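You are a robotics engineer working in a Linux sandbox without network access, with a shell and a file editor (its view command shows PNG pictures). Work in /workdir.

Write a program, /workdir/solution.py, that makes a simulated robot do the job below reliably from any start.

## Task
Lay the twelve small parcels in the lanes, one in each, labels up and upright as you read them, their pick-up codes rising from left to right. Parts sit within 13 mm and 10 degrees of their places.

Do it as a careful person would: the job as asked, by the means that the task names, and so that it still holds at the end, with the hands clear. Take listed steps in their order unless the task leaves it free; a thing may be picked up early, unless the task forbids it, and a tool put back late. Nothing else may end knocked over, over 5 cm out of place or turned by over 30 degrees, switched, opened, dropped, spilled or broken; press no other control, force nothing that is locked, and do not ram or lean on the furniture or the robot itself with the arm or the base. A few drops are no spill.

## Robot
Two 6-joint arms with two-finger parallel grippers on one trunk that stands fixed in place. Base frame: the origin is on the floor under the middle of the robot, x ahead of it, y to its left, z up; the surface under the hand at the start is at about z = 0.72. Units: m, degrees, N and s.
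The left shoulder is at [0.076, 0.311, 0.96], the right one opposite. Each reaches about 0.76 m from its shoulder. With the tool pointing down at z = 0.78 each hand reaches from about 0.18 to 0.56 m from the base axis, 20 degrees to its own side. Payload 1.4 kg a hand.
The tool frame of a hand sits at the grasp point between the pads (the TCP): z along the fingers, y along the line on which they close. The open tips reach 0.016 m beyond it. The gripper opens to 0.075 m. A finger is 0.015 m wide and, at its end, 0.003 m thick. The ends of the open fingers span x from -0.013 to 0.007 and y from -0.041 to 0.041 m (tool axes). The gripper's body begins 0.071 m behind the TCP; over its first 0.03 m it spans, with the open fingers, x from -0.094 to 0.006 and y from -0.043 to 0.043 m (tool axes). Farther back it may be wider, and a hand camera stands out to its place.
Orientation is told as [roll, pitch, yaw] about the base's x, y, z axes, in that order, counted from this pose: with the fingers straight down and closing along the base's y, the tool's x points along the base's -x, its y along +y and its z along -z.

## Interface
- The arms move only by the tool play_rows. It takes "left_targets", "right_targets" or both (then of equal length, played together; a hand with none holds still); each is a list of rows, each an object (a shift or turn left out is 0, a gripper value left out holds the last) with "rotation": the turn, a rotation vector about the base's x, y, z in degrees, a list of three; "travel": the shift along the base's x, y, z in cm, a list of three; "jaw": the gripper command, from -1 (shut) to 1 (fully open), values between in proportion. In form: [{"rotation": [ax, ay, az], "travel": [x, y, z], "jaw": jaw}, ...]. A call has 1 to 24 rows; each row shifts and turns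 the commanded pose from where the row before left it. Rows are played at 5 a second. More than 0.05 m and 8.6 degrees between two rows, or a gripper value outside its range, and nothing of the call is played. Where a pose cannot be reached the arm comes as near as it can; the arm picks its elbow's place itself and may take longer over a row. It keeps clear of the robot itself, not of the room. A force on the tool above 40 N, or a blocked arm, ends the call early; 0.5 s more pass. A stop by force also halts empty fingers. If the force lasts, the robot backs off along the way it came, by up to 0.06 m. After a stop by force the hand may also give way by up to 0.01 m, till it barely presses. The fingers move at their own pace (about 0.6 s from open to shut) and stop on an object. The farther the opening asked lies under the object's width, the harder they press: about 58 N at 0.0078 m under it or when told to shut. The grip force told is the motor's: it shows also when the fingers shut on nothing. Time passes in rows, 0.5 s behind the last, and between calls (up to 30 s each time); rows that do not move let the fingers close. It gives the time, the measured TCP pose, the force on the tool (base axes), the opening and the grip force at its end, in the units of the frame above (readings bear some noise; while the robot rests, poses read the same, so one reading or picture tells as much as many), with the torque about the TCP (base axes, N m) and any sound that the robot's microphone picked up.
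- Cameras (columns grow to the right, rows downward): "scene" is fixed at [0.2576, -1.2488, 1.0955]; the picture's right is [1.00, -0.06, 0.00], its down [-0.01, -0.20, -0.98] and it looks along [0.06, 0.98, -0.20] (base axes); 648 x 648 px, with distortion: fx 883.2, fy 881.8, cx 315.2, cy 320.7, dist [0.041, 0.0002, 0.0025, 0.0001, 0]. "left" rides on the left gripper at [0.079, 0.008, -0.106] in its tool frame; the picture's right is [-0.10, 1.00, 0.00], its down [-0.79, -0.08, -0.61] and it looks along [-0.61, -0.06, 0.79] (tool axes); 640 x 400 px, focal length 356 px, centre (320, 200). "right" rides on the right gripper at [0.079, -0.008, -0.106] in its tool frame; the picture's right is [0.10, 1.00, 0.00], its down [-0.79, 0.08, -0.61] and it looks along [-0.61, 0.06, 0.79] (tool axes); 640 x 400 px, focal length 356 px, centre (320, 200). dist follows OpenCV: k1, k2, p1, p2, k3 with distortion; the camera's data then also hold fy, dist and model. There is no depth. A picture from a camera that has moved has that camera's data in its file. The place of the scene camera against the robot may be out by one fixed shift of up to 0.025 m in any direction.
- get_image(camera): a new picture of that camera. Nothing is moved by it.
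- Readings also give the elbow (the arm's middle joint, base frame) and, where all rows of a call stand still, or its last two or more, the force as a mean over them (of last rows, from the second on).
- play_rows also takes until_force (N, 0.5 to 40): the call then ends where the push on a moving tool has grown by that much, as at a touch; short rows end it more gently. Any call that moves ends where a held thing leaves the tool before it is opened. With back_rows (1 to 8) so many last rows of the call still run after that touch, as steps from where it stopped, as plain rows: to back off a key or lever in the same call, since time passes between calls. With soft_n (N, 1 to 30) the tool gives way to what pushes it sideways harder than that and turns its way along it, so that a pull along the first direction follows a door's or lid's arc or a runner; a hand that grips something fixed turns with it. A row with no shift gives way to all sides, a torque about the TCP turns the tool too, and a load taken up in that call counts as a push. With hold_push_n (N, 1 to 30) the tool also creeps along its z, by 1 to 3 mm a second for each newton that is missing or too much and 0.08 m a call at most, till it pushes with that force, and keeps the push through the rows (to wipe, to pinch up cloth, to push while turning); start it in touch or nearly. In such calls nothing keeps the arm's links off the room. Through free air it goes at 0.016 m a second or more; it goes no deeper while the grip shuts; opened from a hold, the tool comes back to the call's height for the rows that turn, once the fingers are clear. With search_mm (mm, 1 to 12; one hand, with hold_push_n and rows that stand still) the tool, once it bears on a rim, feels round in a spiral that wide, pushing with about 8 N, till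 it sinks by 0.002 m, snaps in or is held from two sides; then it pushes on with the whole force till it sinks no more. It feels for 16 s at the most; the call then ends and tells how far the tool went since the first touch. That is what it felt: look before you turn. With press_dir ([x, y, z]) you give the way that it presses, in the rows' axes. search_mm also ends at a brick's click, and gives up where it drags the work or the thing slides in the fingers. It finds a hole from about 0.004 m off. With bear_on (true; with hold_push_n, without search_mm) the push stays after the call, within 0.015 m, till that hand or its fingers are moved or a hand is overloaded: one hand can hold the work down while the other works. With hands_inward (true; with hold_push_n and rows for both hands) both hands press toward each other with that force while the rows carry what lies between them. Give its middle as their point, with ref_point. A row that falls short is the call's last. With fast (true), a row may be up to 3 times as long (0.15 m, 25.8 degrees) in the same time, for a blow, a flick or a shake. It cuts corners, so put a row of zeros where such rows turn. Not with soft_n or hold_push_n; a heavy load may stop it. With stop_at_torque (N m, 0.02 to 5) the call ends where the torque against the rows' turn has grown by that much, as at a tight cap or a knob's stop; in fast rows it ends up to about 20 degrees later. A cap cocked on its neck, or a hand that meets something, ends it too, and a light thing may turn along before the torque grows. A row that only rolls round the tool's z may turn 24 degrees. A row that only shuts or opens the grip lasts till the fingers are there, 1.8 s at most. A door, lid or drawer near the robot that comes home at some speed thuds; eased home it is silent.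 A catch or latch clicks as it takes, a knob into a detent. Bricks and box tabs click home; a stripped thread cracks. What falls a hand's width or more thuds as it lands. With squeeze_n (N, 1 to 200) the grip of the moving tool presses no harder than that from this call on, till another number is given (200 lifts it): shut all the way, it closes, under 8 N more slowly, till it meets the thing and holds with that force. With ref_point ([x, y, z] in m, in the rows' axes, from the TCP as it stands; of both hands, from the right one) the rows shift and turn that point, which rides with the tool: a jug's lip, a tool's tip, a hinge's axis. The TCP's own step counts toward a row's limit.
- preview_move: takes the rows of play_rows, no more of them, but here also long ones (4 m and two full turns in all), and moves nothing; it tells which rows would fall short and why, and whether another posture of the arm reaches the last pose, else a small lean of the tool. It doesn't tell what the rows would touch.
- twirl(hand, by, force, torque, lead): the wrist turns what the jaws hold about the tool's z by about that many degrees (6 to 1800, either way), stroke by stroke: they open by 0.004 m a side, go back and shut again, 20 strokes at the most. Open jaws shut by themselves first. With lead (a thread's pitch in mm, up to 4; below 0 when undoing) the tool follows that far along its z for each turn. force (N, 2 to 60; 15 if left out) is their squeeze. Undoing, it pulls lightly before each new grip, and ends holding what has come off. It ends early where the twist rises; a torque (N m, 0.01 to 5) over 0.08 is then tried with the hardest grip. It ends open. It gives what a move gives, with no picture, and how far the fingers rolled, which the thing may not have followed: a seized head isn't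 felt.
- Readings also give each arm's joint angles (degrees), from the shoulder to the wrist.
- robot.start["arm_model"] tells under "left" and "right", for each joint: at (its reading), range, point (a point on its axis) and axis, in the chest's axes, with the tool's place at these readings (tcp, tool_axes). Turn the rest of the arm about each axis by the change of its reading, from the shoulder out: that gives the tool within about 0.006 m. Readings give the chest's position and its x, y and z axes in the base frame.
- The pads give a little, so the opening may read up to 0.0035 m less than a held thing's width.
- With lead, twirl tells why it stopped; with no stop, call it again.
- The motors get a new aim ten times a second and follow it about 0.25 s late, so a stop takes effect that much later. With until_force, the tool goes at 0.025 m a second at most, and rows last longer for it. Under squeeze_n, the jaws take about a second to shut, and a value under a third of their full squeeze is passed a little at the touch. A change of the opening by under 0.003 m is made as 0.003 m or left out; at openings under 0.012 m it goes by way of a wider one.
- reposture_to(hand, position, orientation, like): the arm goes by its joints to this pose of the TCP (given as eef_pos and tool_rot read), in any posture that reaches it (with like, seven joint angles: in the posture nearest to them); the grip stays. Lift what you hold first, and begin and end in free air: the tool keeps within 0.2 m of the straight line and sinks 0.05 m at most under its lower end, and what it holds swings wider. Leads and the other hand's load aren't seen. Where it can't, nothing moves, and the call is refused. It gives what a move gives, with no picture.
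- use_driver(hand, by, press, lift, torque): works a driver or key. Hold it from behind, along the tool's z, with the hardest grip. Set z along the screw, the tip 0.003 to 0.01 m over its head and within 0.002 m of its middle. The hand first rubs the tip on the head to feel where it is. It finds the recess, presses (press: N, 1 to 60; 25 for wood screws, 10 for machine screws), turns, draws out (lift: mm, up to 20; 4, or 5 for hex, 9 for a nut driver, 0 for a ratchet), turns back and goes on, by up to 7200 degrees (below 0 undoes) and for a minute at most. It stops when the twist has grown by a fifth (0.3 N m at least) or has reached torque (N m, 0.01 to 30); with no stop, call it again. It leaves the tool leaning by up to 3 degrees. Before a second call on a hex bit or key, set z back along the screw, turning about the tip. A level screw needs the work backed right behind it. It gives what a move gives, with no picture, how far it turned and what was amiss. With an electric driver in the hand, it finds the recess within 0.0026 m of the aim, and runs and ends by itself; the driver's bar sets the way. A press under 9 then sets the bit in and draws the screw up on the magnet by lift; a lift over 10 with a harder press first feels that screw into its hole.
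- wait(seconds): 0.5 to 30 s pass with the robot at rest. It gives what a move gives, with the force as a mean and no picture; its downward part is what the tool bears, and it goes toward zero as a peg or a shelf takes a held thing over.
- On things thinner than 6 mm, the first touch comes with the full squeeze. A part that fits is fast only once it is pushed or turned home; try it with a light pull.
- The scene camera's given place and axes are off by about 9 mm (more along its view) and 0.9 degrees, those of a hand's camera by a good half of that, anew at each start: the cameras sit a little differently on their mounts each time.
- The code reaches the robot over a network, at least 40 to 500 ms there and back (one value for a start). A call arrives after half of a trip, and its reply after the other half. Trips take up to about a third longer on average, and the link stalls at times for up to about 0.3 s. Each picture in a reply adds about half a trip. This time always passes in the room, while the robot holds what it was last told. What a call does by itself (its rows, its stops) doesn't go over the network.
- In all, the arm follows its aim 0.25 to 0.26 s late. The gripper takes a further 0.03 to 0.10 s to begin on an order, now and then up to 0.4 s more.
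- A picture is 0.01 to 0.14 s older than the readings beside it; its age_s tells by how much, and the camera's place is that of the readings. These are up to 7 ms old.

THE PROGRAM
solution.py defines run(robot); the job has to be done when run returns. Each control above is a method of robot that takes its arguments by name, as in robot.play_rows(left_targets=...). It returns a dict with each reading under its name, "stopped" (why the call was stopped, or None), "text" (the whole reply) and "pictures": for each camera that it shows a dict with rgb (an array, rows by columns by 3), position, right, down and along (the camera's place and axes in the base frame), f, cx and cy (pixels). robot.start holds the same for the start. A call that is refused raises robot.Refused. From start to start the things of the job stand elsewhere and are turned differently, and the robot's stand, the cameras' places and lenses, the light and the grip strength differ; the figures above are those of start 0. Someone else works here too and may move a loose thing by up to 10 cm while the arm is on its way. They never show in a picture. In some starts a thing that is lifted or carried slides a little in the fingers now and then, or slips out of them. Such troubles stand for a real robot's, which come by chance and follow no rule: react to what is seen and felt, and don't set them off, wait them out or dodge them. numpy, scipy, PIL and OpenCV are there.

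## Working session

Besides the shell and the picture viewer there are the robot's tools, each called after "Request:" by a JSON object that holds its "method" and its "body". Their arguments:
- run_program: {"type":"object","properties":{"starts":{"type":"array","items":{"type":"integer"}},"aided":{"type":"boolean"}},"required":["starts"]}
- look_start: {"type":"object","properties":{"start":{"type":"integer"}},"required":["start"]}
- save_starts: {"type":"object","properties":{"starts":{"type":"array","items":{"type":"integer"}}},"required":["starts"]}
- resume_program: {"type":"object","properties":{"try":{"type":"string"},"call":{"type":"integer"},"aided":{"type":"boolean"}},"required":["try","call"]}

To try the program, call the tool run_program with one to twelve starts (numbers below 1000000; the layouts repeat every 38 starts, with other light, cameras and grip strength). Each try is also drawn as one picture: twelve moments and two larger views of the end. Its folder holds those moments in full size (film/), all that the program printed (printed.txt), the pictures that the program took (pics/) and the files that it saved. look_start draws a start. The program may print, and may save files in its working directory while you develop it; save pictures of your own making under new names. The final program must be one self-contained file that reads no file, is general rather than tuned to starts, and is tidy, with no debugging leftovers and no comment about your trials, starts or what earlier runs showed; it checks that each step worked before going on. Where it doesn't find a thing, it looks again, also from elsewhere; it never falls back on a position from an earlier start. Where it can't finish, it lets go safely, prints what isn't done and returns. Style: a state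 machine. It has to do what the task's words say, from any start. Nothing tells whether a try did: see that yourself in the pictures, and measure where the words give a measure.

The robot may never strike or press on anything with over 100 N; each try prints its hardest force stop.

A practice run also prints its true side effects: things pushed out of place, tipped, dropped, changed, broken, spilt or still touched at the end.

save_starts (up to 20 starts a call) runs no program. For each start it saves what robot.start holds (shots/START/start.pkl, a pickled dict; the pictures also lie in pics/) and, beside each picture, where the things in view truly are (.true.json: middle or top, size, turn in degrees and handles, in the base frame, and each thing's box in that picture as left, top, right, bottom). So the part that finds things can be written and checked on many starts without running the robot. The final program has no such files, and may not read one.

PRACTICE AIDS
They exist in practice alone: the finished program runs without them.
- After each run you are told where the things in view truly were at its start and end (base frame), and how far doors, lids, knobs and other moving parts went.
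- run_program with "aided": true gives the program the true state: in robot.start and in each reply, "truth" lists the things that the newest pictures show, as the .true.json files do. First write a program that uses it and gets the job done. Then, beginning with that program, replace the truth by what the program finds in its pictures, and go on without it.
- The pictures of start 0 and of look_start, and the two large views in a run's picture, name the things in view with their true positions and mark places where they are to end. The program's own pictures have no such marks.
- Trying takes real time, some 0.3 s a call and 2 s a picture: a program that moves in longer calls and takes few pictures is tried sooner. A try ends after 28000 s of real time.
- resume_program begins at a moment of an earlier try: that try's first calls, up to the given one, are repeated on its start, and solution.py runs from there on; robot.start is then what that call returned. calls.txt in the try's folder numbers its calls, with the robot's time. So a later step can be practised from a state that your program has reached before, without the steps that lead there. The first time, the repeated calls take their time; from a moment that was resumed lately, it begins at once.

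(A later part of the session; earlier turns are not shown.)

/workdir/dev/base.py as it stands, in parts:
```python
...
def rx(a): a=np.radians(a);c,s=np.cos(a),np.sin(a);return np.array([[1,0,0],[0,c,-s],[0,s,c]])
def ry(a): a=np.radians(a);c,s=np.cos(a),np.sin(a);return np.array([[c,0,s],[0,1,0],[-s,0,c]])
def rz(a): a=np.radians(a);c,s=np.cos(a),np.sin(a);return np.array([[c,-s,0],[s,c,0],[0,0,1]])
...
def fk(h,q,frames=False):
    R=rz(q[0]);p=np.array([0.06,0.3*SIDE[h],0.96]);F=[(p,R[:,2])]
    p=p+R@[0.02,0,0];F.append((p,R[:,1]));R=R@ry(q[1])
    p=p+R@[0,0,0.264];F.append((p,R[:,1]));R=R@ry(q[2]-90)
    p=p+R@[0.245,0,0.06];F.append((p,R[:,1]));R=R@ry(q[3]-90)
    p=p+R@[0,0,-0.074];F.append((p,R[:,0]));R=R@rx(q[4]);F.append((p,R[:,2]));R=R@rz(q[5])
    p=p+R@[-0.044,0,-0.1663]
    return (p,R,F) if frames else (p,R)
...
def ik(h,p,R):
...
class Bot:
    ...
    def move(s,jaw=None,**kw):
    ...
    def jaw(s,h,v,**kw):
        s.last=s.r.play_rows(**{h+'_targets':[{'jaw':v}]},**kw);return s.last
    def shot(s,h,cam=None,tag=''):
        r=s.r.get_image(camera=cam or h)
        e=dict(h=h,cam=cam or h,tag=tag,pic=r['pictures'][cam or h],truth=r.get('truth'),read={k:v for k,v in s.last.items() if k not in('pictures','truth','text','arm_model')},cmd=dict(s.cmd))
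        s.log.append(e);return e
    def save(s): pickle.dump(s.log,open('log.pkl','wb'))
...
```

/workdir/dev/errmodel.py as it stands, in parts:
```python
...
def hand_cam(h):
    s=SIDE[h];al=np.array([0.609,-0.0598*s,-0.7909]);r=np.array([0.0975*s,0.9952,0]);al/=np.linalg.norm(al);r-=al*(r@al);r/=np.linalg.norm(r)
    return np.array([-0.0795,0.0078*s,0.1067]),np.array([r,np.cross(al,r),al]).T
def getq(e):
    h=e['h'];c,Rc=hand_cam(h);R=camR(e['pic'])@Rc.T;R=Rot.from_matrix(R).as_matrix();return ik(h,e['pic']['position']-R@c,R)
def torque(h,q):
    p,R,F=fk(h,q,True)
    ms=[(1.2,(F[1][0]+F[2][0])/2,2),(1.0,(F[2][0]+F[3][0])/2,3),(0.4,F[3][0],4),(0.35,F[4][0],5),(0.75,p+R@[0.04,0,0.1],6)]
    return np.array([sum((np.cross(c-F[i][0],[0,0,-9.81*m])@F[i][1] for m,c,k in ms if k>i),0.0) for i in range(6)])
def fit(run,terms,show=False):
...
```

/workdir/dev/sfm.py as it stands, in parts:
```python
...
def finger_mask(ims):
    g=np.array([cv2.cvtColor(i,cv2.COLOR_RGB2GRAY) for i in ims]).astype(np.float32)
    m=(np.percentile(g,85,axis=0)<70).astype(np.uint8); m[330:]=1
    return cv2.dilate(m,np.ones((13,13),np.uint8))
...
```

```bash
cd /workdir/dev; cat > geom0.py <<'EOF'
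from errmodel import *
import cv2
for run in ('../runs/005_start24','../runs/005_start9'):
    r,e,use,Q,L=fit(run,['off','tq'])
    L,T,C,R,X,cnt,err=pickle.load(open(run+'/sfm.pkl','rb'));x=r.x;G=Rot.from_rotvec(x[3:6]).as_matrix()
    tf=lambda P:(P-[.4,0,.75])@G.T*(1+x[6])+[.4,0,.75]+x[:3]
    pickle.dump((L,tf(C),G@R,tf(X),cnt,T,err),open(run+'/al.pkl','wb'))
EOF
python3 geom0.py; cat > geom1.py <<'EOF'
from errmodel import *
import cv2
from sfm import finger_mask
L,C,R,X,cnt,T,err=pickle.load(open('../runs/005_start24/al.pkl','rb'))
img,pt,uv,_=T
good=np.bincount(pt,err<0.6)>=8
P=X[good]
S=1500
im=np.full((int(.22*S)+int(.12*S)*0+760,1700,3),255,np.uint8)
for p in P:
    cv2.circle(im,(int((0.56-p[1])*S),int((0.8-p[2])*S*2)),1,(0,0,0),-1)
    cv2.circle(im,(int((p[0]-0.15)*S*2.5),int(330+(0.85-p[2])*S*2.5)),1,(0,0,200),-1)
for z in np.arange(.70,.80,.01):
    cv2.putText(im,'%.2f'%z,(0,int((0.8-z)*S*2)+4),0,.4,(255,0,0));cv2.putText(im,'%.2f'%z,(0,int(330+(0.85-z)*S*2.5)+4),0,.4,(255,0,0))
for x in np.arange(.16,.62,.02): cv2.putText(im,'|%.2f'%x,(int((x-.15)*S*2.5),950),0,.4,(255,0,0))
cv2.imwrite('../tmp/a.png',im[:970])
masks={h:finger_mask([e['pic']['rgb'] for e in L if e['h']==h]) for h in SIDE}
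def top(i,z,s=0.0007,x1=.66,y1=.62,size=(1750,760)):
    A=np.array([[0,-s,0],[-s,0,0],np.array([x1,y1,z])-C[i]]).T;H=np.array([[356.2,0,319.5],[0,356.2,199.5],[0,0,1]])@R[i].T@A
    t=cv2.warpPerspective(L[i]['pic']['rgb'],H,size,flags=cv2.INTER_CUBIC|cv2.WARP_INVERSE_MAP).astype(np.float32)
    m=cv2.warpPerspective(1-masks[L[i]['h']],H,size,flags=cv2.INTER_NEAREST|cv2.WARP_INVERSE_MAP)
    t[m==0]=np.nan;return t
import warnings;warnings.simplefilter('ignore')
M=np.nanmean([top(i,0.74).astype(np.float16) for i in range(len(L)) if cnt[i]>60],0,dtype=np.float32)
cv2.imwrite('../tmp/b.png',np.nan_to_num(M)[...,::-1]*1.2)
EOF
python3 geom1.py
```

```text
_start24 ['off', 'tq'] 55 rms [0.67 0.55 0.41 0.06 0.08 0.09] med [0.43 0.34 0.3  0.03 0.05 0.08]
5_start9 ['off', 'tq'] 55 rms [0.65 0.79 0.84 0.12 0.17 0.18] med [0.4  0.51 0.65 0.07 0.11 0.12][ WARN:0@5.228] global loadsave.cpp:1063 imwrite_ Unsupported depth image for selected encoder is fallbacked to CV_8U.
```

View /workdir/tmp/a.png

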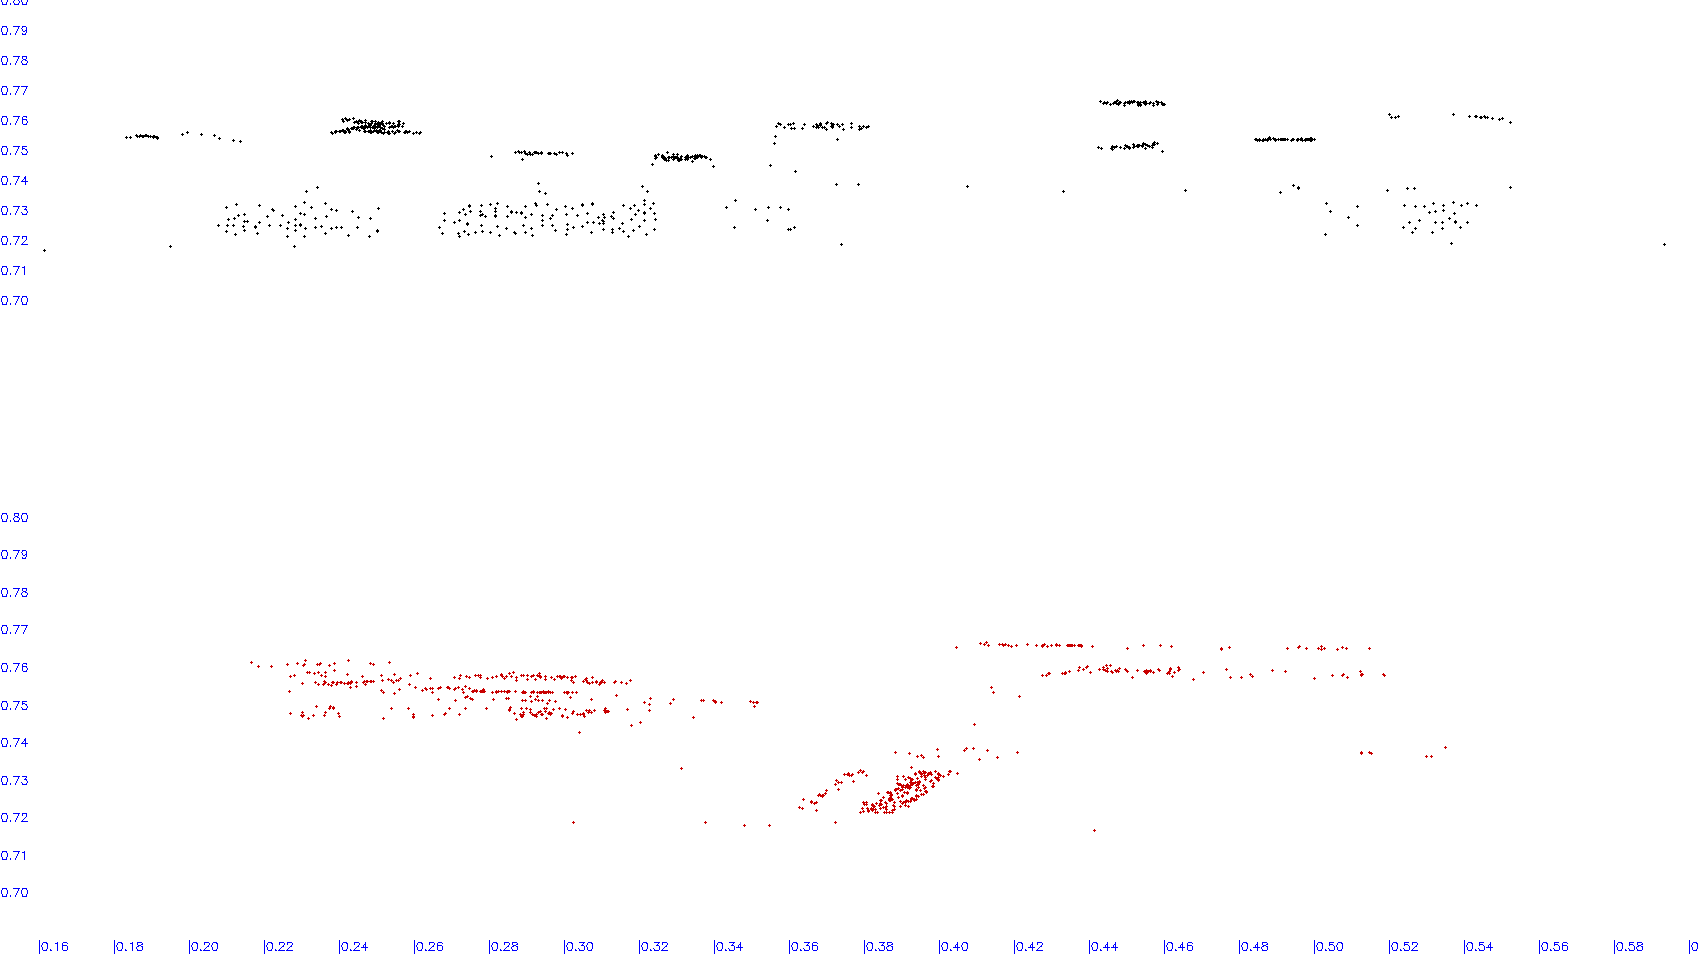

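View /workdir/tmp/b.png

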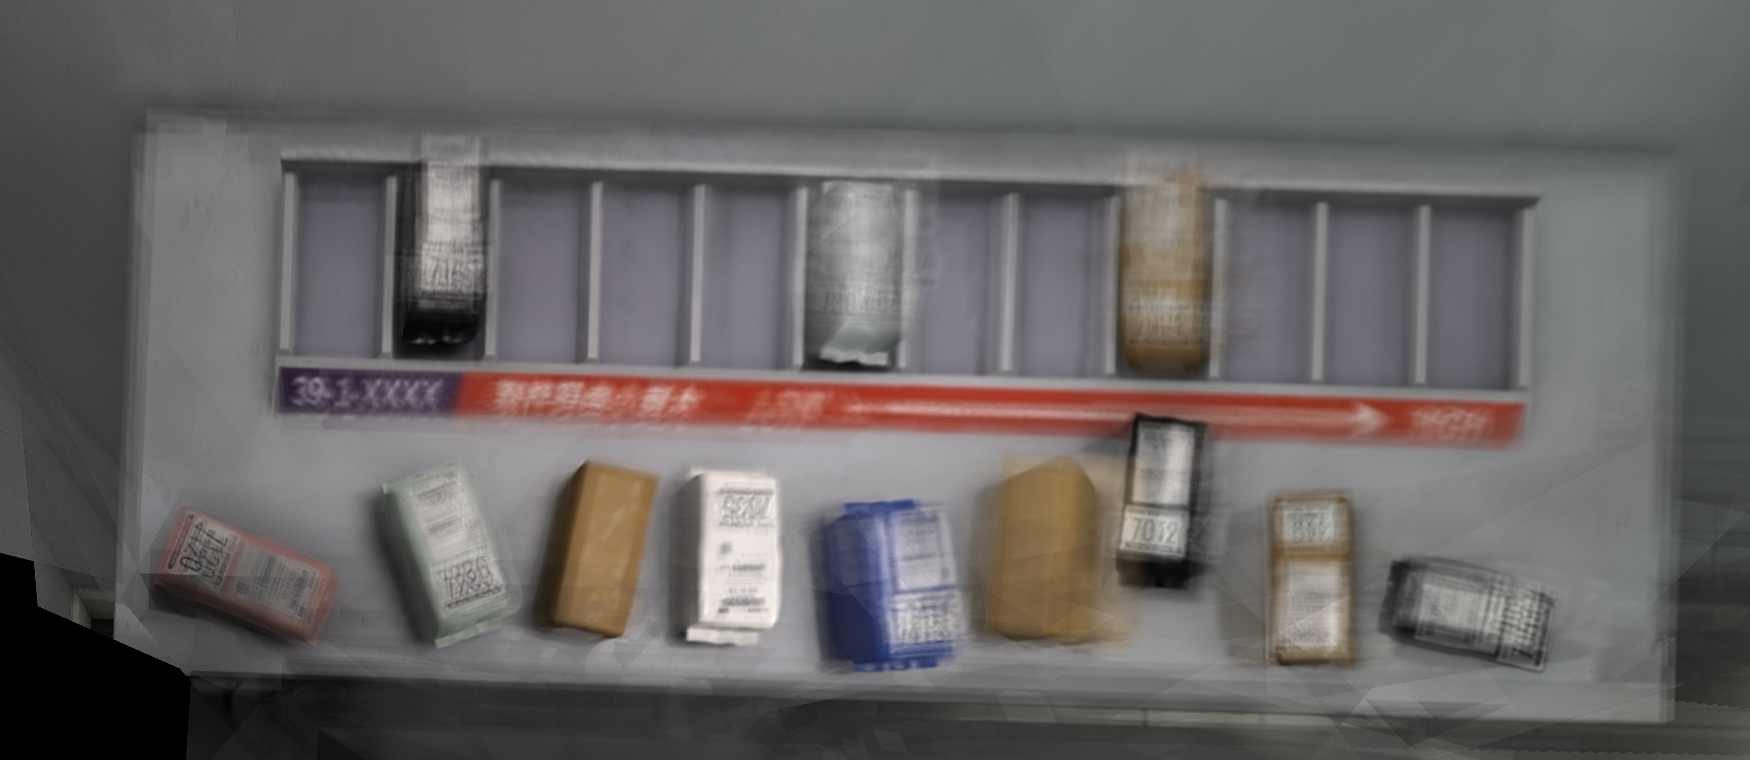

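```bash
cd /workdir/dev; cat > errmodel2.py <<'EOF'
from errmodel import *
def fit2(run,terms,show=True,base=1):
    L,T,C,R,X,cnt,err=pickle.load(open(run+'/sfm.pkl','rb'))
    use=[i for i in range(len(L)) if cnt[i]>60];Q={i:getq(L[i]) for i in range(len(L))};TQ={i:torque(L[i]['h'],Q[i]) for i in use}
    sg={}
    for i in range(len(L)):
        prev=[j for j in range(i) if L[j]['h']==L[i]['h']]
        sg[i]=np.sign(Q[i]-Q[prev[-1]]) if prev else np.zeros(6)
    feats={'off':lambda i:np.ones(6),'tq':lambda i:TQ[i],'dir':lambda i:sg[i],'lin':lambda i:np.radians(Q[i]-[0,20,100,50,0,0]),'stq':lambda i:np.tanh(TQ[i]/0.05)}
    n=12+6*len(terms)
    def res(x):
        out=[];G=Rot.from_rotvec(x[3:6]).as_matrix()
        for i in use:
            h=L[i]['h'];y=x[7+n*(h=='right'):][:n];q=Q[i]+sum(y[12+6*k:18+6*k]*feats[t](i) for k,t in enumerate(terms))
            p,Rh=fk(h,q);c,Rc=hand_cam(h);c=p+Rh@(c+y[:3]/1000);Rc=Rh@Rot.from_rotvec(y[3:6],degrees=True).as_matrix()@Rc
            B=Rot.from_rotvec(y[9:12]*(base>1),degrees=True).as_matrix();o=np.array([.06,.3*SIDE[h],.96]);c=B@(c-o)+o+y[6:9]/1000*(base>0);Rc=B@Rc
            ct=G@(C[i]-[.4,0,.75])*(1+x[6])+[.4,0,.75]+x[:3]
            out.append(np.r_[(ct-c)*1000,Rot.from_matrix(G@R[i]@Rc.T).as_rotvec(degrees=True)*4])
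        pw=np.r_[[.1]*3,[.6]*3,[.03]*3,[.3]*3,[.15]*(n-12)]
        return np.r_[np.ravel(out),x[7:]*np.tile(pw,2)]
    r=least_squares(res,np.zeros(7+2*n),loss='soft_l1',x_scale='jac',max_nfev=12);e=r.fun[:6*len(use)].reshape(-1,6)/[1,1,1,4,4,4]
    print(run[-8:],terms,base,'rms',np.sqrt((e**2).mean(0)),'med',np.median(abs(e),0))
    if show:
        for k,h in enumerate(SIDE): print(' ',h,*r.x[7+n*k:][:n].reshape(-1,6))
    return r,e,use,Q,L
if __name__=='__main__':
  for run in ('../runs/005_start7','../runs/005_start24','../runs/005_start9'):
    fit2(run,['off','tq']);fit2(run,['off','tq'],0,2);fit2(run,['off','tq','dir','stq'],1,1);fit2(run,['off','tq','lin'],0,1)
EOF
time python3 errmodel2.py
```

```text
5_start7 ['off', 'tq'] 1 rms [0.86 1.17 1.5  0.09 0.3  0.3 ] med [0.4  0.76 1.05 0.05 0.21 0.15]
  left [ 3.28 -3.07  1.8  -0.73  0.16  1.19] [ 10.12 -14.78   4.97  -0.    -0.    -0.  ] [ 1.81  0.78 -0.32  1.27  1.47 -6.05] [-0.   -0.02  0.19  0.62  2.57 -0.  ]
  right [ 1.12 -4.24 -0.37 -0.19 -0.02 -0.14] [ 2.51  4.24 -4.45 -0.   -0.   -0.  ] [ 0.86  0.22  1.38  2.25  0.43 -2.91] [ 0.   -0.02 -0.22  0.78  2.87  0.03]
5_start7 ['off', 'tq'] 2 rms [0.52 0.37 0.33 0.04 0.07 0.08] med [0.34 0.24 0.19 0.03 0.05 0.07]
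5_start7 ['off', 'tq', 'dir', 'stq'] 1 rms [0.55 1.16 1.49 0.09 0.27 0.25] med [0.32 0.95 1.11 0.04 0.21 0.13]
  left [ 3.44  1.95  1.03 -0.75  0.1   0.1 ] [  9.61 -16.37   4.7   -0.     0.     0.  ] [ 1.86  0.46 -0.36  1.37  1.41 -4.97] [-0.   -0.04  0.27  0.27  1.6   0.06] [-0.02  0.11  0.02 -0.04 -0.05  0.06] [ 0.    0.46 -0.36  0.06  0.01  1.1 ]
  right [ 0.87 -3.66  0.57 -0.29 -0.01 -0.37] [ 1.87  5.28 -4.51 -0.   -0.    0.  ] [ 1.02  0.28  0.7   2.1   0.41 -2.74] [ 0.   -0.05 -0.23  0.27  3.31  0.01] [-0.14  0.02 -0.1  -0.03 -0.01 -0.06] [-0.    0.28  0.7   0.17 -0.04  0.12]
5_start7 ['off', 'tq', 'lin'] 1 rms [0.38 1.11 1.44 0.09 0.29 0.28] med [0.25 0.78 1.01 0.05 0.22 0.16]
_start24 ['off', 'tq'] 1 rms [0.38 0.41 0.27 0.1  0.08 0.09] med [0.25 0.2  0.17 0.04 0.04 0.07]
  left [-5.5   0.23  0.82  0.1   0.54 -0.13] [-4.83 -2.14  3.29 -0.    0.   -0.  ] [-0.8  -0.24  0.08 -1.67 -0.09 -2.38] [0.   0.05 0.02 0.87 1.58 0.69]
  right [ 0.11  3.   -4.07 -0.2   0.02 -0.13] [ 5.76  4.51 -0.91 -0.    0.   -0.  ] [-0.71 -0.16 -0.64  2.85 -0.52  5.73] [-0.    0.06  0.1   1.02 -0.4   0.71]
_start24 ['off', 'tq'] 2 rms [0.38 0.41 0.26 0.1  0.08 0.09] med [0.22 0.24 0.14 0.03 0.04 0.07]
_start24 ['off', 'tq', 'dir', 'stq'] 1 rms [0.35 0.33 0.25 0.04 0.06 0.06] med [0.23 0.18 0.17 0.03 0.04 0.03]
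  left [-5.4   0.27  0.73  0.11  0.51 -0.1 ] [-4.8  -1.39  4.61 -0.   -0.   -0.  ] [-0.71 -0.12 -0.02 -1.66 -0.09 -2.41] [-0.    0.05  0.04  0.72  0.45  0.01] [-0.06 -0.01 -0.    0.   -0.03 -0.01] [-0.   -0.12 -0.02  0.04  0.09  0.09]
  right [-0.08  3.84 -4.31 -0.21 -0.17 -0.59] [ 6.94  5.91  0.18 -0.    0.    0.  ] [-0.59 -0.03 -0.36  3.02 -0.54  6.19] [0.   0.05 0.09 0.38 1.69 0.02] [-0.1  -0.03  0.01 -0.01 -0.01 -0.01] [-0.   -0.03 -0.36  0.13 -0.    0.35]
_start24 ['off', 'tq', 'lin'] 1 rms [0.42 0.41 0.23 0.05 0.07 0.08] med [0.31 0.21 0.16 0.03 0.04 0.06]
5_start9 ['off', 'tq'] 1 rms [0.32 0.61 0.83 0.12 0.17 0.18] med [0.22 0.49 0.6  0.08 0.11 0.12]
  left [ 0.68  0.92 -8.62  0.29 -0.31  0.38] [-0.97  7.19  3.11  0.    0.    0.  ] [-0.35  0.38 -0.16 -1.62 -0.27  4.59] [-0.    0.02  0.18  0.61  2.15 -0.08]
  right [-0.99 -0.06  1.79  0.16 -0.52  0.16] [-4.28 -0.58  4.91 -0.    0.   -0.  ] [ 1.15  0.69  0.74 -2.2  -2.74  2.13] [ 0.    0.02 -0.08  0.66  2.42 -0.04]
5_start9 ['off', 'tq'] 2 rms [0.23 0.42 0.27 0.05 0.08 0.1 ] med [0.13 0.29 0.15 0.03 0.05 0.09]
5_start9 ['off', 'tq', 'dir', 'stq'] 1 rms [0.29 0.61 0.79 0.11 0.16 0.15] med [0.15 0.5  0.61 0.06 0.11 0.09]
  left [ 0.79 -2.57 -8.72  0.3  -0.3   2.29] [-1.79  7.06  4.04  0.   -0.    0.  ] [-0.37  0.23 -0.12 -1.6  -0.25  2.68] [-0.    0.01  0.19  0.45  0.21 -0.03] [-0.09 -0.03 -0.04 -0.03 -0.01  0.02] [ 0.    0.23 -0.12  0.04  0.15 -0.57]
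  right [-1.02 -1.15  2.01  0.12 -0.49  0.67] [-4.68  0.69  5.97 -0.   -0.   -0.  ] [ 1.15  0.45  0.29 -2.31 -2.69  1.62] [ 0.    0.01 -0.03  0.55 -2.29 -0.02] [-0.05  0.04 -0.01  0.02 -0.03 -0.05] [ 0.    0.45  0.29  0.03  0.37 -0.45]
5_start9 ['off', 'tq', 'lin'] 1 rms [0.29 0.62 0.77 0.12 0.16 0.17] med [0.15 0.49 0.57 0.09 0.09 0.11]
real	1m27.010s
user	1m40.280s
sys	0m0.214s
```

```bash
cd /workdir/dev; cat > geom2.py <<'EOF'
from errmodel2 import *
import cv2
from sfm import finger_mask
from scipy.ndimage import map_coordinates
# anchor the SfM frame: rack edges with free geometry
def anchor(run):
    r,e,use,Q,L=fit2(run,['off','tq'],0,2)
    L,T,C,R,X,cnt,err=pickle.load(open(run+'/sfm.pkl','rb'));x=r.x;G=Rot.from_rotvec(x[3:6]).as_matrix()
    tf=lambda P:(P-[.4,0,.75])@G.T*(1+x[6])+[.4,0,.75]+x[:3]
    C,R,X=tf(C),G@R,tf(X)
    img,pt,uv,_=T;good=np.bincount(pt,err<0.6)>=6;P=X[good]
    th=[t for t in L[0]['truth'] if 'size' in t]
    def res(y):
        Pw=(P-[.4,0,.75])@Rot.from_rotvec(y[3:]).as_matrix().T+[.4,0,.75]+y[:3];out=[]
        for t,idx in zip(th,sel):
            if len(idx)<15: continue
            l=(Pw[idx]-t['centre'])@rz(t['yaw']);out+=[(np.percentile(l[:,0],5)+np.percentile(l[:,0],95))/2,(np.percentile(l[:,1],3)+np.percentile(l[:,1],97))/2*.2,np.median(l[:,2])-t['size'][2]/2]
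        return np.array(out)*1000
    y=np.zeros(6)
    for g in (0.012,0.005,0.0):
        Pw=(P-[.4,0,.75])@Rot.from_rotvec(y[3:]).as_matrix().T+[.4,0,.75]+y[:3]
        sel=[np.where((abs((Pw-t['centre']-[0,0,t['size'][2]/2])@rz(t['yaw']))<np.array([.024,.055,.005])+g).all(1))[0] if t['tilt']==0 else [] for t in th]
        rr=least_squares(res,y,loss='soft_l1',x_scale=.01);y=rr.x
    print(y,rr.fun.reshape(-1,3).T)
    G=Rot.from_rotvec(y[3:]).as_matrix();tf=lambda P:(P-[.4,0,.75])@G.T+[.4,0,.75]+y[:3]
    pickle.dump((L,tf(C),G@R,tf(X),cnt,T,err),open(run+'/al.pkl','wb'))
for run in ('../runs/005_start7','../runs/005_start24','../runs/005_start9'): anchor(run)
EOF
python3 geom2.py; cat > geom3.py <<'EOF'
from errmodel import *
import cv2,warnings
from sfm import finger_mask
warnings.simplefilter('ignore')
L,C,R,X,cnt,T,err=pickle.load(open('../runs/005_start9/al.pkl','rb'))
masks={h:finger_mask([e['pic']['rgb'] for e in L if e['h']==h]) for h in SIDE}
def warp(i,o,u,v,size):
    A=np.array([u,v,o-C[i]]).T;H=np.array([[356.2,0,319.5],[0,356.2,199.5],[0,0,1]])@R[i].T@A
    t=cv2.warpPerspective(L[i]['pic']['rgb'],H,size,flags=cv2.INTER_CUBIC|cv2.WARP_INVERSE_MAP)
    m=cv2.warpPerspective(1-masks[L[i]['h']],H,size,flags=cv2.INTER_NEAREST|cv2.WARP_INVERSE_MAP)
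    return t,m
if __name__=='__main__':
  out=[];s=0.00025
  for t in [t for t in L[0]['truth'] if 'size' in t]:
    Rp=rz(t['yaw']);c=np.array(t['centre'])+[0,0,t['size'][2]/2];u=Rp[:,0]*s;v=-Rp[:,1]*s;W,Hh=300,580
    best=None
    for i in range(len(L)):
        if cnt[i]<60 or (c-C[i])@R[i][:,2]<0.05: continue
        im,m=warp(i,c-u*W/2-v*Hh/2,u,v,(W,Hh));d=C[i]-c
        sc=m[60:-60,50:-50].mean()**4*d[2]**2/np.linalg.norm(d)**3
        if best is None or sc>best[0]: best=(sc,im)
    im=np.clip(best[1]*1.3,0,255).astype(np.uint8);w,l=t['size'][0]/s/2,t['size'][1]/s/2
    cv2.rectangle(im,(int(W/2-w),int(Hh/2-l)),(int(W/2+w),int(Hh/2+l)),(0,255,0),1);out.append(im[...,::-1])
  cv2.imwrite('../tmp/a.png',np.vstack([np.hstack(out[:6]),np.hstack(out[6:])]))
EOF
python3 geom3.py
```

```text
5_start7 ['off', 'tq'] 2 rms [0.52 0.37 0.33 0.04 0.07 0.08] med [0.34 0.24 0.19 0.03 0.05 0.07]
[-0.01  0.   -0.    0.02 -0.   -0.04] [[ 4.59 -7.73  3.51 -0.27 -0.8  -1.13  1.39 12.11  1.52]
 [ 4.73 -4.28  0.86  0.11  0.36  0.13  0.96  3.34  3.69]
 [-0.42 -0.09  2.96 -0.66 -1.87  0.09  1.73 -3.05  3.66]]
_start24 ['off', 'tq'] 2 rms [0.38 0.41 0.26 0.1  0.08 0.09] med [0.22 0.24 0.14 0.03 0.04 0.07]
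[ 0.    0.   -0.    0.   -0.    0.01] [[ 0.38  0.57  1.35  0.3   0.22  0.75 -0.3   0.65  0.61 -0.36]
 [ 0.2  -0.2   0.49  0.83  1.04  0.11  0.47 -2.06 -3.99  0.69]
 [-0.98  0.23  0.38 -0.74 -0.08 -0.33 -0.41  0.43  0.53  0.79]]
5_start9 ['off', 'tq'] 2 rms [0.23 0.42 0.27 0.05 0.08 0.1 ] med [0.13 0.29 0.15 0.03 0.05 0.09]
[-0.    0.    0.01  0.   -0.01  0.  ] [[ 1.04 -0.22 -1.2  -0.39  0.05  0.32 -0.83  0.93 -0.1 ]
 [ 0.16 -0.22  0.15  0.35  0.53  0.19  0.16 -0.98 -0.13]
 [ 0.16 -0.26  2.66 -2.64 -0.7  -1.19  0.22  2.41  0.31]]
```

View /workdir/tmp/a.png

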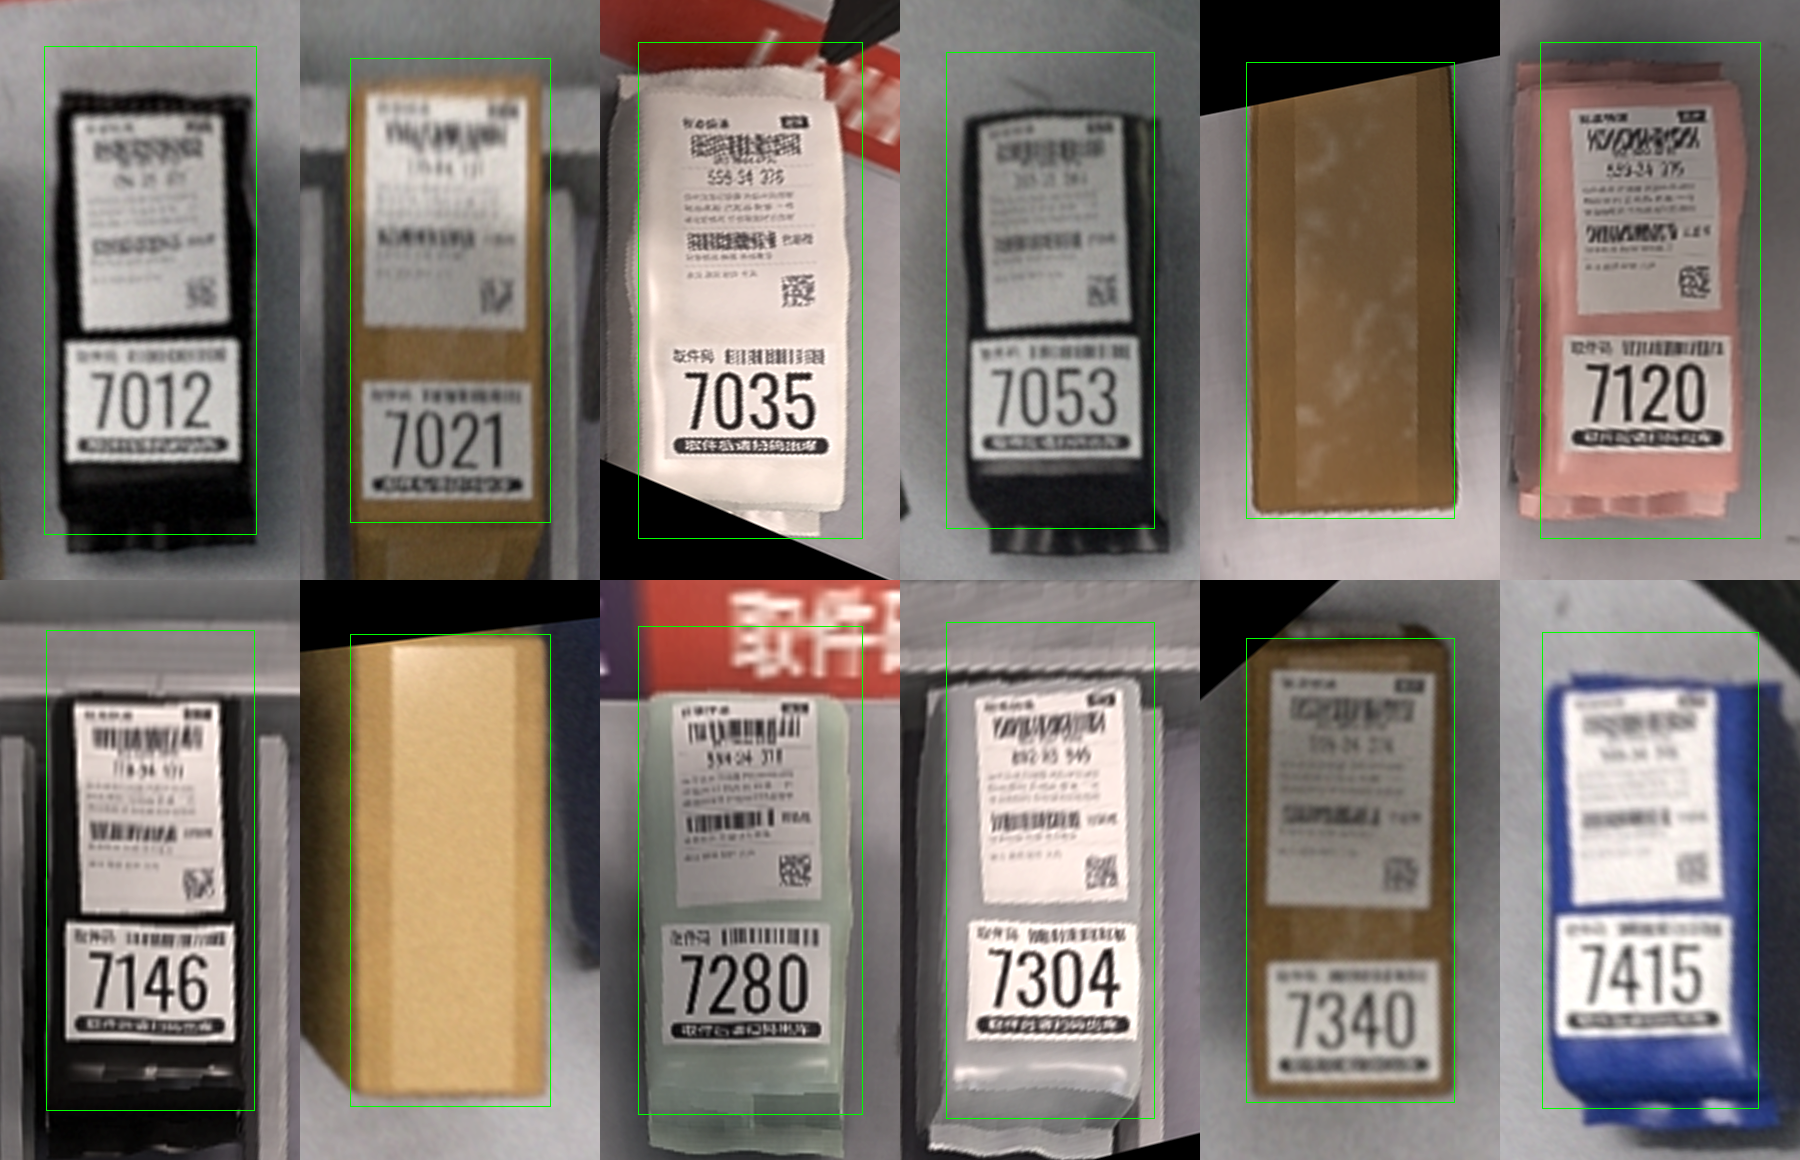

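```bash
cd /workdir/dev; cat > geom4.py <<'EOF'
from errmodel import *
import cv2,warnings
from sfm import finger_mask
from scipy.ndimage import map_coordinates
warnings.simplefilter('ignore')
L,C,R,X,cnt,T,err=pickle.load(open('../runs/005_start24/al.pkl','rb'))
masks={h:finger_mask([e['pic']['rgb'] for e in L if e['h']==h]) for h in SIDE}
O=np.array([0.47,0.0,0.72])   # rack middle: lane k at y=0.396-0.072k
def sample(i,P):
    v=(P+O-C[i])@R[i];u=v[...,:2]/v[...,2:]*356.2+[319.5,199.5]
    ok=(v[...,2]>0.03)&(u[...,0]>1)&(u[...,0]<638)&(u[...,1]>1)&(u[...,1]<398)
    ok&=map_coordinates(masks[L[i]['h']],[u[...,1],u[...,0]],order=0)==0
    g=np.stack([map_coordinates(L[i]['pic']['rgb'][...,k].astype(float),[u[...,1],u[...,0]],order=1) for k in range(3)],-1)
    g[~ok]=np.nan;return g
def edge_map(P,ax):
    acc=[]
    for i in range(len(L)):
        if cnt[i]<60: continue
        g=np.nanmean(np.log(sample(i,P)+10),2)
        e=np.gradient(g,axis=1)
        acc.append(np.sqrt((e**2).sum(-1))*np.sign(e.sum(-1)))
    return np.nanmean(acc,0)
z=np.arange(0.045,-0.006,-0.0005)
x=np.arange(-0.125,0.145,0.0004)
ys=np.concatenate([0.396-0.072*k+np.array([-.015,0,.015]) for k in (0,2,3,4,6,7,9,10,11)])
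P=np.stack(np.broadcast_arrays(x[None,:,None],ys[None,None,:],z[:,None,None]),-1)
A=edge_map(P,0)
y=np.arange(-0.135,0.135,0.0004)
P=np.stack(np.broadcast_arrays(np.linspace(-.04,.04,9)[None,None,:],(y-0.40)[None,:,None],z[:,None,None]),-1)
B=edge_map(P,0)
P=np.stack(np.broadcast_arrays(np.linspace(-.04,.04,9)[None,None,:],(y+0.42)[None,:,None],z[:,None,None]),-1)
D=edge_map(P,0)
out=[]
for M,ax in ((A,x),(B,y-.40),(D,y+.42)):
    im=cv2.resize(np.clip(128+np.nan_to_num(M)*1200,0,255).astype(np.uint8),None,fx=2.5,fy=2.5,interpolation=cv2.INTER_LINEAR)[:,:1680];im=cv2.cvtColor(im,cv2.COLOR_GRAY2BGR)
    for t in np.arange(np.ceil(ax[0]*100),ax[-1]*100):
        u=int((t/100-ax[0])/.0004*2.5+1);cv2.line(im,(u,0),(u,8),(0,0,255));cv2.putText(im,'%d'%(t*10),(u-12,20),0,.4,(0,0,255))
    for t in range(0,41,10):
        v=int((.045-t/1000)/.0005*2.5+1);cv2.line(im,(0,v),(1680,v),(0,200,0));cv2.putText(im,str(t),(0,v),0,.4,(0,0,255))
    out.append(im)
cv2.imwrite('../tmp/a.png',np.vstack(out))
i=[i for i in range(len(L)) if L[i]['h']=='right']; i=sorted(i,key=lambda i:C[i][2])[:4]
cv2.imwrite('../tmp/b.png',np.vstack([np.hstack([L[k]['pic']['rgb'][::-1,::-1,::-1] for k in i[j:j+2]]) for j in (0,2)]))
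EOF
python3 geom4.py
```

```text
(no output)
```

View /workdir/tmp/a.png

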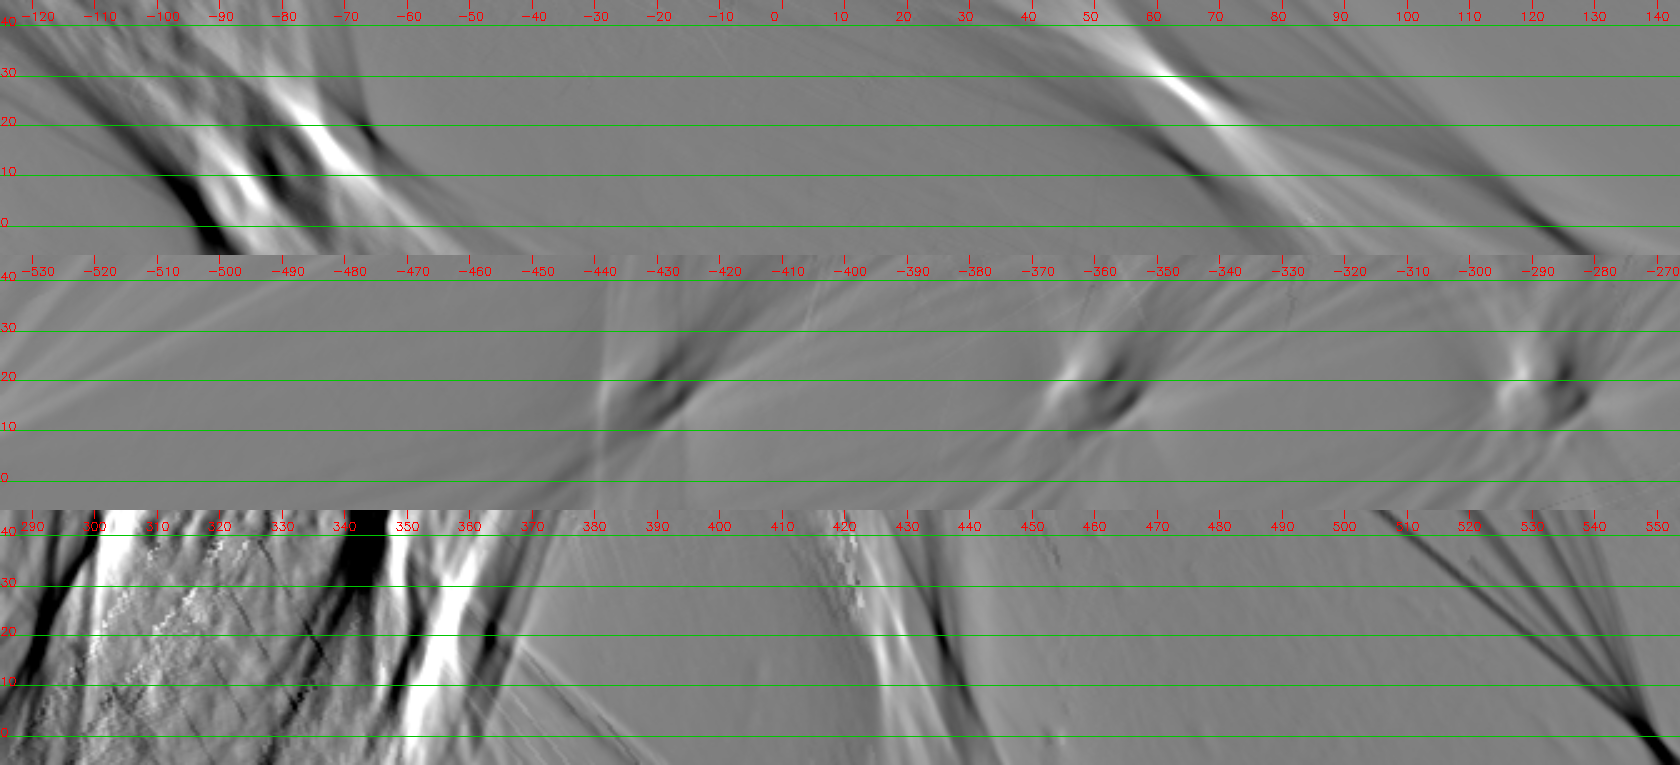

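```bash
cd /workdir; cat > solution.py <<'EOF'
import sys; sys.path.insert(0,'/workdir/dev')
from base import *
def jpath(b,h,p,R,n=8):
    q0=ik(h,*b.cmd[h]);q1=ik(h,np.array(p),R);print(h,np.round(q1))
    return [fk(h,q0+(q1-q0)*t) for t in np.linspace(0,1,n+1)[1:]]
def run(robot):
    b=Bot(robot)
    b.move(left=jpath(b,'left',[.3,.35,.98],np.eye(3)),right=jpath(b,'right',[.36,-.55,.88],rz(-90)))
    b.shot('right','scene')
    b.jaw('right',-1);b.shot('right','scene');b.jaw('right',1)
    b.move(right=jpath(b,'right',[.36,-.55,.88],np.eye(3)));b.shot('right','scene')
    b.move(right=jpath(b,'right',[.30,-.55,.88],rz(90-180)@ry(0)))
    b.move(right=jpath(b,'right',[.30,-.3,.95],np.eye(3)))
    # how near the stand may the camera go
    for x,z,pt in ((.3,.8,-30),(.26,.8,-30),(.22,.8,-30),(.18,.8,-30),(.22,.75,-30),(.26,.75,-30),(.22,.75,0),(.18,.75,0)):
      for y in (-.3,-.1):
        p0,R0=b.cmd['right'];r=robot.preview_move(right_targets=[{'travel':((np.array([x,y,z])-p0)*100).tolist(),'rotation':[0,pt,0]}]);print(x,y,z,pt,r['text'])
    RL=rx(-90)@rz(0);RR=rx(90)@rz(0)
    for RL,RR,off in ((rx(-90)@rz(0),rx(90)@rz(0),[.05,0,0]),(rx(-90)@rz(-90),rx(90)@rz(-90),[0,0,.05])):
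        P=np.array([.36,0,.93])
        b.move(left=jpath(b,'left',P+[0,.08,0],RL),right=jpath(b,'right',P+[0,-.08,0]+off,RR),jaw=0.5)
        b.shot('right','scene');b.shot('right')
        r=robot.preview_move(left_targets=[{'travel':[0,-1,0]}]*8,right_targets=[{'travel':[0,1,0]}]*8);print(r['text'])
        b.move(left=[(P,RL)],right=[(P+off,RR)]);print(b.last['text'])
        b.shot('right','scene');b.shot('right')
        b.move(left=[(P+[0,.1,0],RL)],right=[(P+[0,-.1,0]+off,RR)])
    b.save()
EOF
```

```text
(no output)
```

Request:
{"method": "run_program", "body": {"starts": [6]}}

```text
start 6: the program ran to its end; ended at 37 s after 41 calls; force stops 0; side effects: none; picture: runs/006_start6/film.png
truly, at the start (base frame, m): 
truly, at the end (base frame, m): 
5 0 right hand would fall short: row 1 (row 1: the arm would meet the robot's body; short by 0.008 m and 0.0 degrees; no clear posture reaches the last pose from here; it does with the tool turned by [-11.0, 11.0, 0.0] degrees about the base axes)
left [ -9.  39. 134. -83. -81.  90.]
right [  8.  44. 121. -75.  82. -90.]
every row is in reach
t: 28.5
left_eef_pos: [0.3584, 0.002, 0.9308]
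left_tool_rot: [-90.1, -0.3, -0.1]
left_contact_force: [-1.8, 1.3, 1.2]
left_wrist_torque: [-0.03, -0.02, 0.0]
left_finger_gap: 0.056
left_gripper_force: 0.0
left_joint angles: [21.0, 40.5, 0.0, 129.5, -80.3, 20.9, 90.1]
left_elbow: [0.2392, 0.231, 1.1611]
right_eef_pos: [0.4097, -0.0008, 0.9329]
right_tool_rot: [90.0, -0.8, 0.0]
right_contact_force: [0.1, 0.1, -0.4]
right_wrist_torque: [0.0, -0.05, 0.03]
right_finger_gap: 0.056
right_gripper_force: 0.1
right_joint angles: [18.7, 45.1, 0.0, 116.4, -71.7, 18.6, 89.4]
right_elbow: [0.2558, -0.234, 1.1461]
left joints allow a turn about the tool's z of: [160.0, -20.0]
right joints allow a turn about the tool's z of: [20.0, -200.0]
chest position: [-0.0001, -0.0, 0.96]
chest axes: [[1.0, 0.0, 0.0], [0.0, 1.0, 0.0], [0.0, 0.0, 1.0]]
left [-10.  23. 146. -79. -80.  -0.]
right [  10.   34.  145.  -89.   80. -180.]
right hand would fall short: row 7 (row 7: joint 6 at its end (1 is at the shoulder); short by 0.012 m and 2.0 degrees; no clear posture reaches the last pose from here; it does with the tool turned by [-11.0, 0.0, 10.0] degrees about the base axes)
t: 34.6
left_eef_pos: [0.3511, 0.0099, 0.922]
left_tool_rot: [-90.2, -45.5, -0.1]
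left_contact_force: [-0.5, -0.1, 0.5]
left_wrist_torque: [0.0, 0.01, -0.02]
left_finger_gap: 0.056
left_gripper_force: 0.2
left_joint angles: [21.0, 33.2, 0.0, 135.5, -79.0, 20.8, 44.8]
left_elbow: [0.2132, 0.2409, 1.1811]
right_eef_pos: [0.3788, -0.0317, 0.9633]
right_tool_rot: [85.4, 41.2, -2.0]
right_contact_force: [-0.3, 0.2, 0.7]
right_wrist_torque: [-0.01, -0.02, 0.0]
right_finger_gap: 0.056
right_gripper_force: 0.1
right_joint angles: [15.9, 34.1, 0.0, 128.9, -59.6, 15.2, 118.3]
right_elbow: [0.2219, -0.2538, 1.1781]
right hand out of reach, approached as far as the arm can: row 3 (row 3: joint 6 at its end (1 is at the shoulder); short by 0.02 m and 2.0 degrees)
left joints allow a turn about the tool's z of: [100.0, -70.0]
right joints allow a turn about the tool's z of: [0.0, -240.0]
chest position: [-0.0001, -0.0, 0.96]
chest axes: [[1.0, 0.0, 0.0], [0.0, 1.0, 0.0], [0.0, 0.0, 1.0]]
```

```bash
cd /workdir; head -20 runs/006_start6/printed.txt | cut -c1-150; python3 -c "
import pickle,cv2,numpy as np
L=pickle.load(open('runs/006_start6/log.pkl','rb'))
g=lambda e:(255*(e['pic']['rgb'][...,::-1]/255.)**0.6).astype(np.uint8)
cv2.imwrite('tmp/a.png',np.vstack([np.hstack([g(L[i]) for i in (0,1)]),np.hstack([g(L[i]) for i in (2,5)])]))
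"
```

```text
left [ 10.   4. 101.  76.  -0. -10.]
right [-44.  36.  81.  64.  -0. -46.]
right [-36.  37.  79.  65.  -0.  36.]
right [-51.  27.  94.  59.  -0. -39.]
right [  0.   3. 108.  69.  -0.   0.]
0.3 -0.3 0.8 -30 right hand would fall short: row 1 (row 1: the arm would meet the robot's body; short by 0.006 m and 1.0 degrees; no clear posture re
0.3 -0.1 0.8 -30 right hand would fall short: row 1 (row 1: the arm would meet the robot's body; short by 0.011 m and 1.0 degrees; no clear posture re
0.26 -0.3 0.8 -30 right hand would fall short: row 1 (row 1: the arm would meet the robot's body; short by 0.01 m and 2.0 degrees; no clear posture re
0.26 -0.1 0.8 -30 right hand would fall short: row 1 (row 1: the arm would meet the robot's body; short by 0.017 m and 2.0 degrees; no clear posture r
0.22 -0.3 0.8 -30 right hand would fall short: row 1 (row 1: the arm would meet the robot's body; short by 0.085 m and 15.0 degrees; no clear posture 
0.22 -0.1 0.8 -30 right hand would fall short: row 1 (row 1: the arm would meet the robot's body; short by 0.018 m and 2.0 degrees; no clear posture r
0.18 -0.3 0.8 -30 right hand would fall short: row 1 (row 1: the arm would meet the robot's body; short by 0.111 m and 17.0 degrees; no clear posture 
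0.18 -0.1 0.8 -30 right hand would fall short: row 1 (row 1: the arm would meet the robot's body; short by 0.028 m and 3.0 degrees; no clear posture r
0.22 -0.3 0.75 -30 right hand would fall short: row 1 (row 1: the arm would meet the robot's body; short by 0.066 m and 9.0 degrees; no clear posture 
0.22 -0.1 0.75 -30 right hand would fall short: row 1 (row 1: the arm would meet the robot's body; short by 0.071 m and 7.0 degrees; no clear posture 
0.26 -0.3 0.75 -30 right hand would fall short: row 1 (row 1: the arm would meet the robot's body; short by 0.048 m and 7.0 degrees; no clear posture 
0.26 -0.1 0.75 -30 right hand would fall short: row 1 (row 1: the arm would meet the robot's body; short by 0.069 m and 7.0 degrees; no clear posture 
0.22 -0.3 0.75 0 right hand would fall short: row 1 (row 1: the arm would meet the robot's body; short by 0.007 m and 0.0 degrees; no clear posture re
0.22 -0.1 0.75 0 right hand would fall short: row 1 (row 1: the arm would meet the robot's body; short by 0.009 m and 0.0 degrees; no clear posture re
0.18 -0.3 0.75 0 right hand would fall short: row 1 (row 1: the arm would meet the robot's body; short by 0.099 m and 0.0 degrees; no clear posture re
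```

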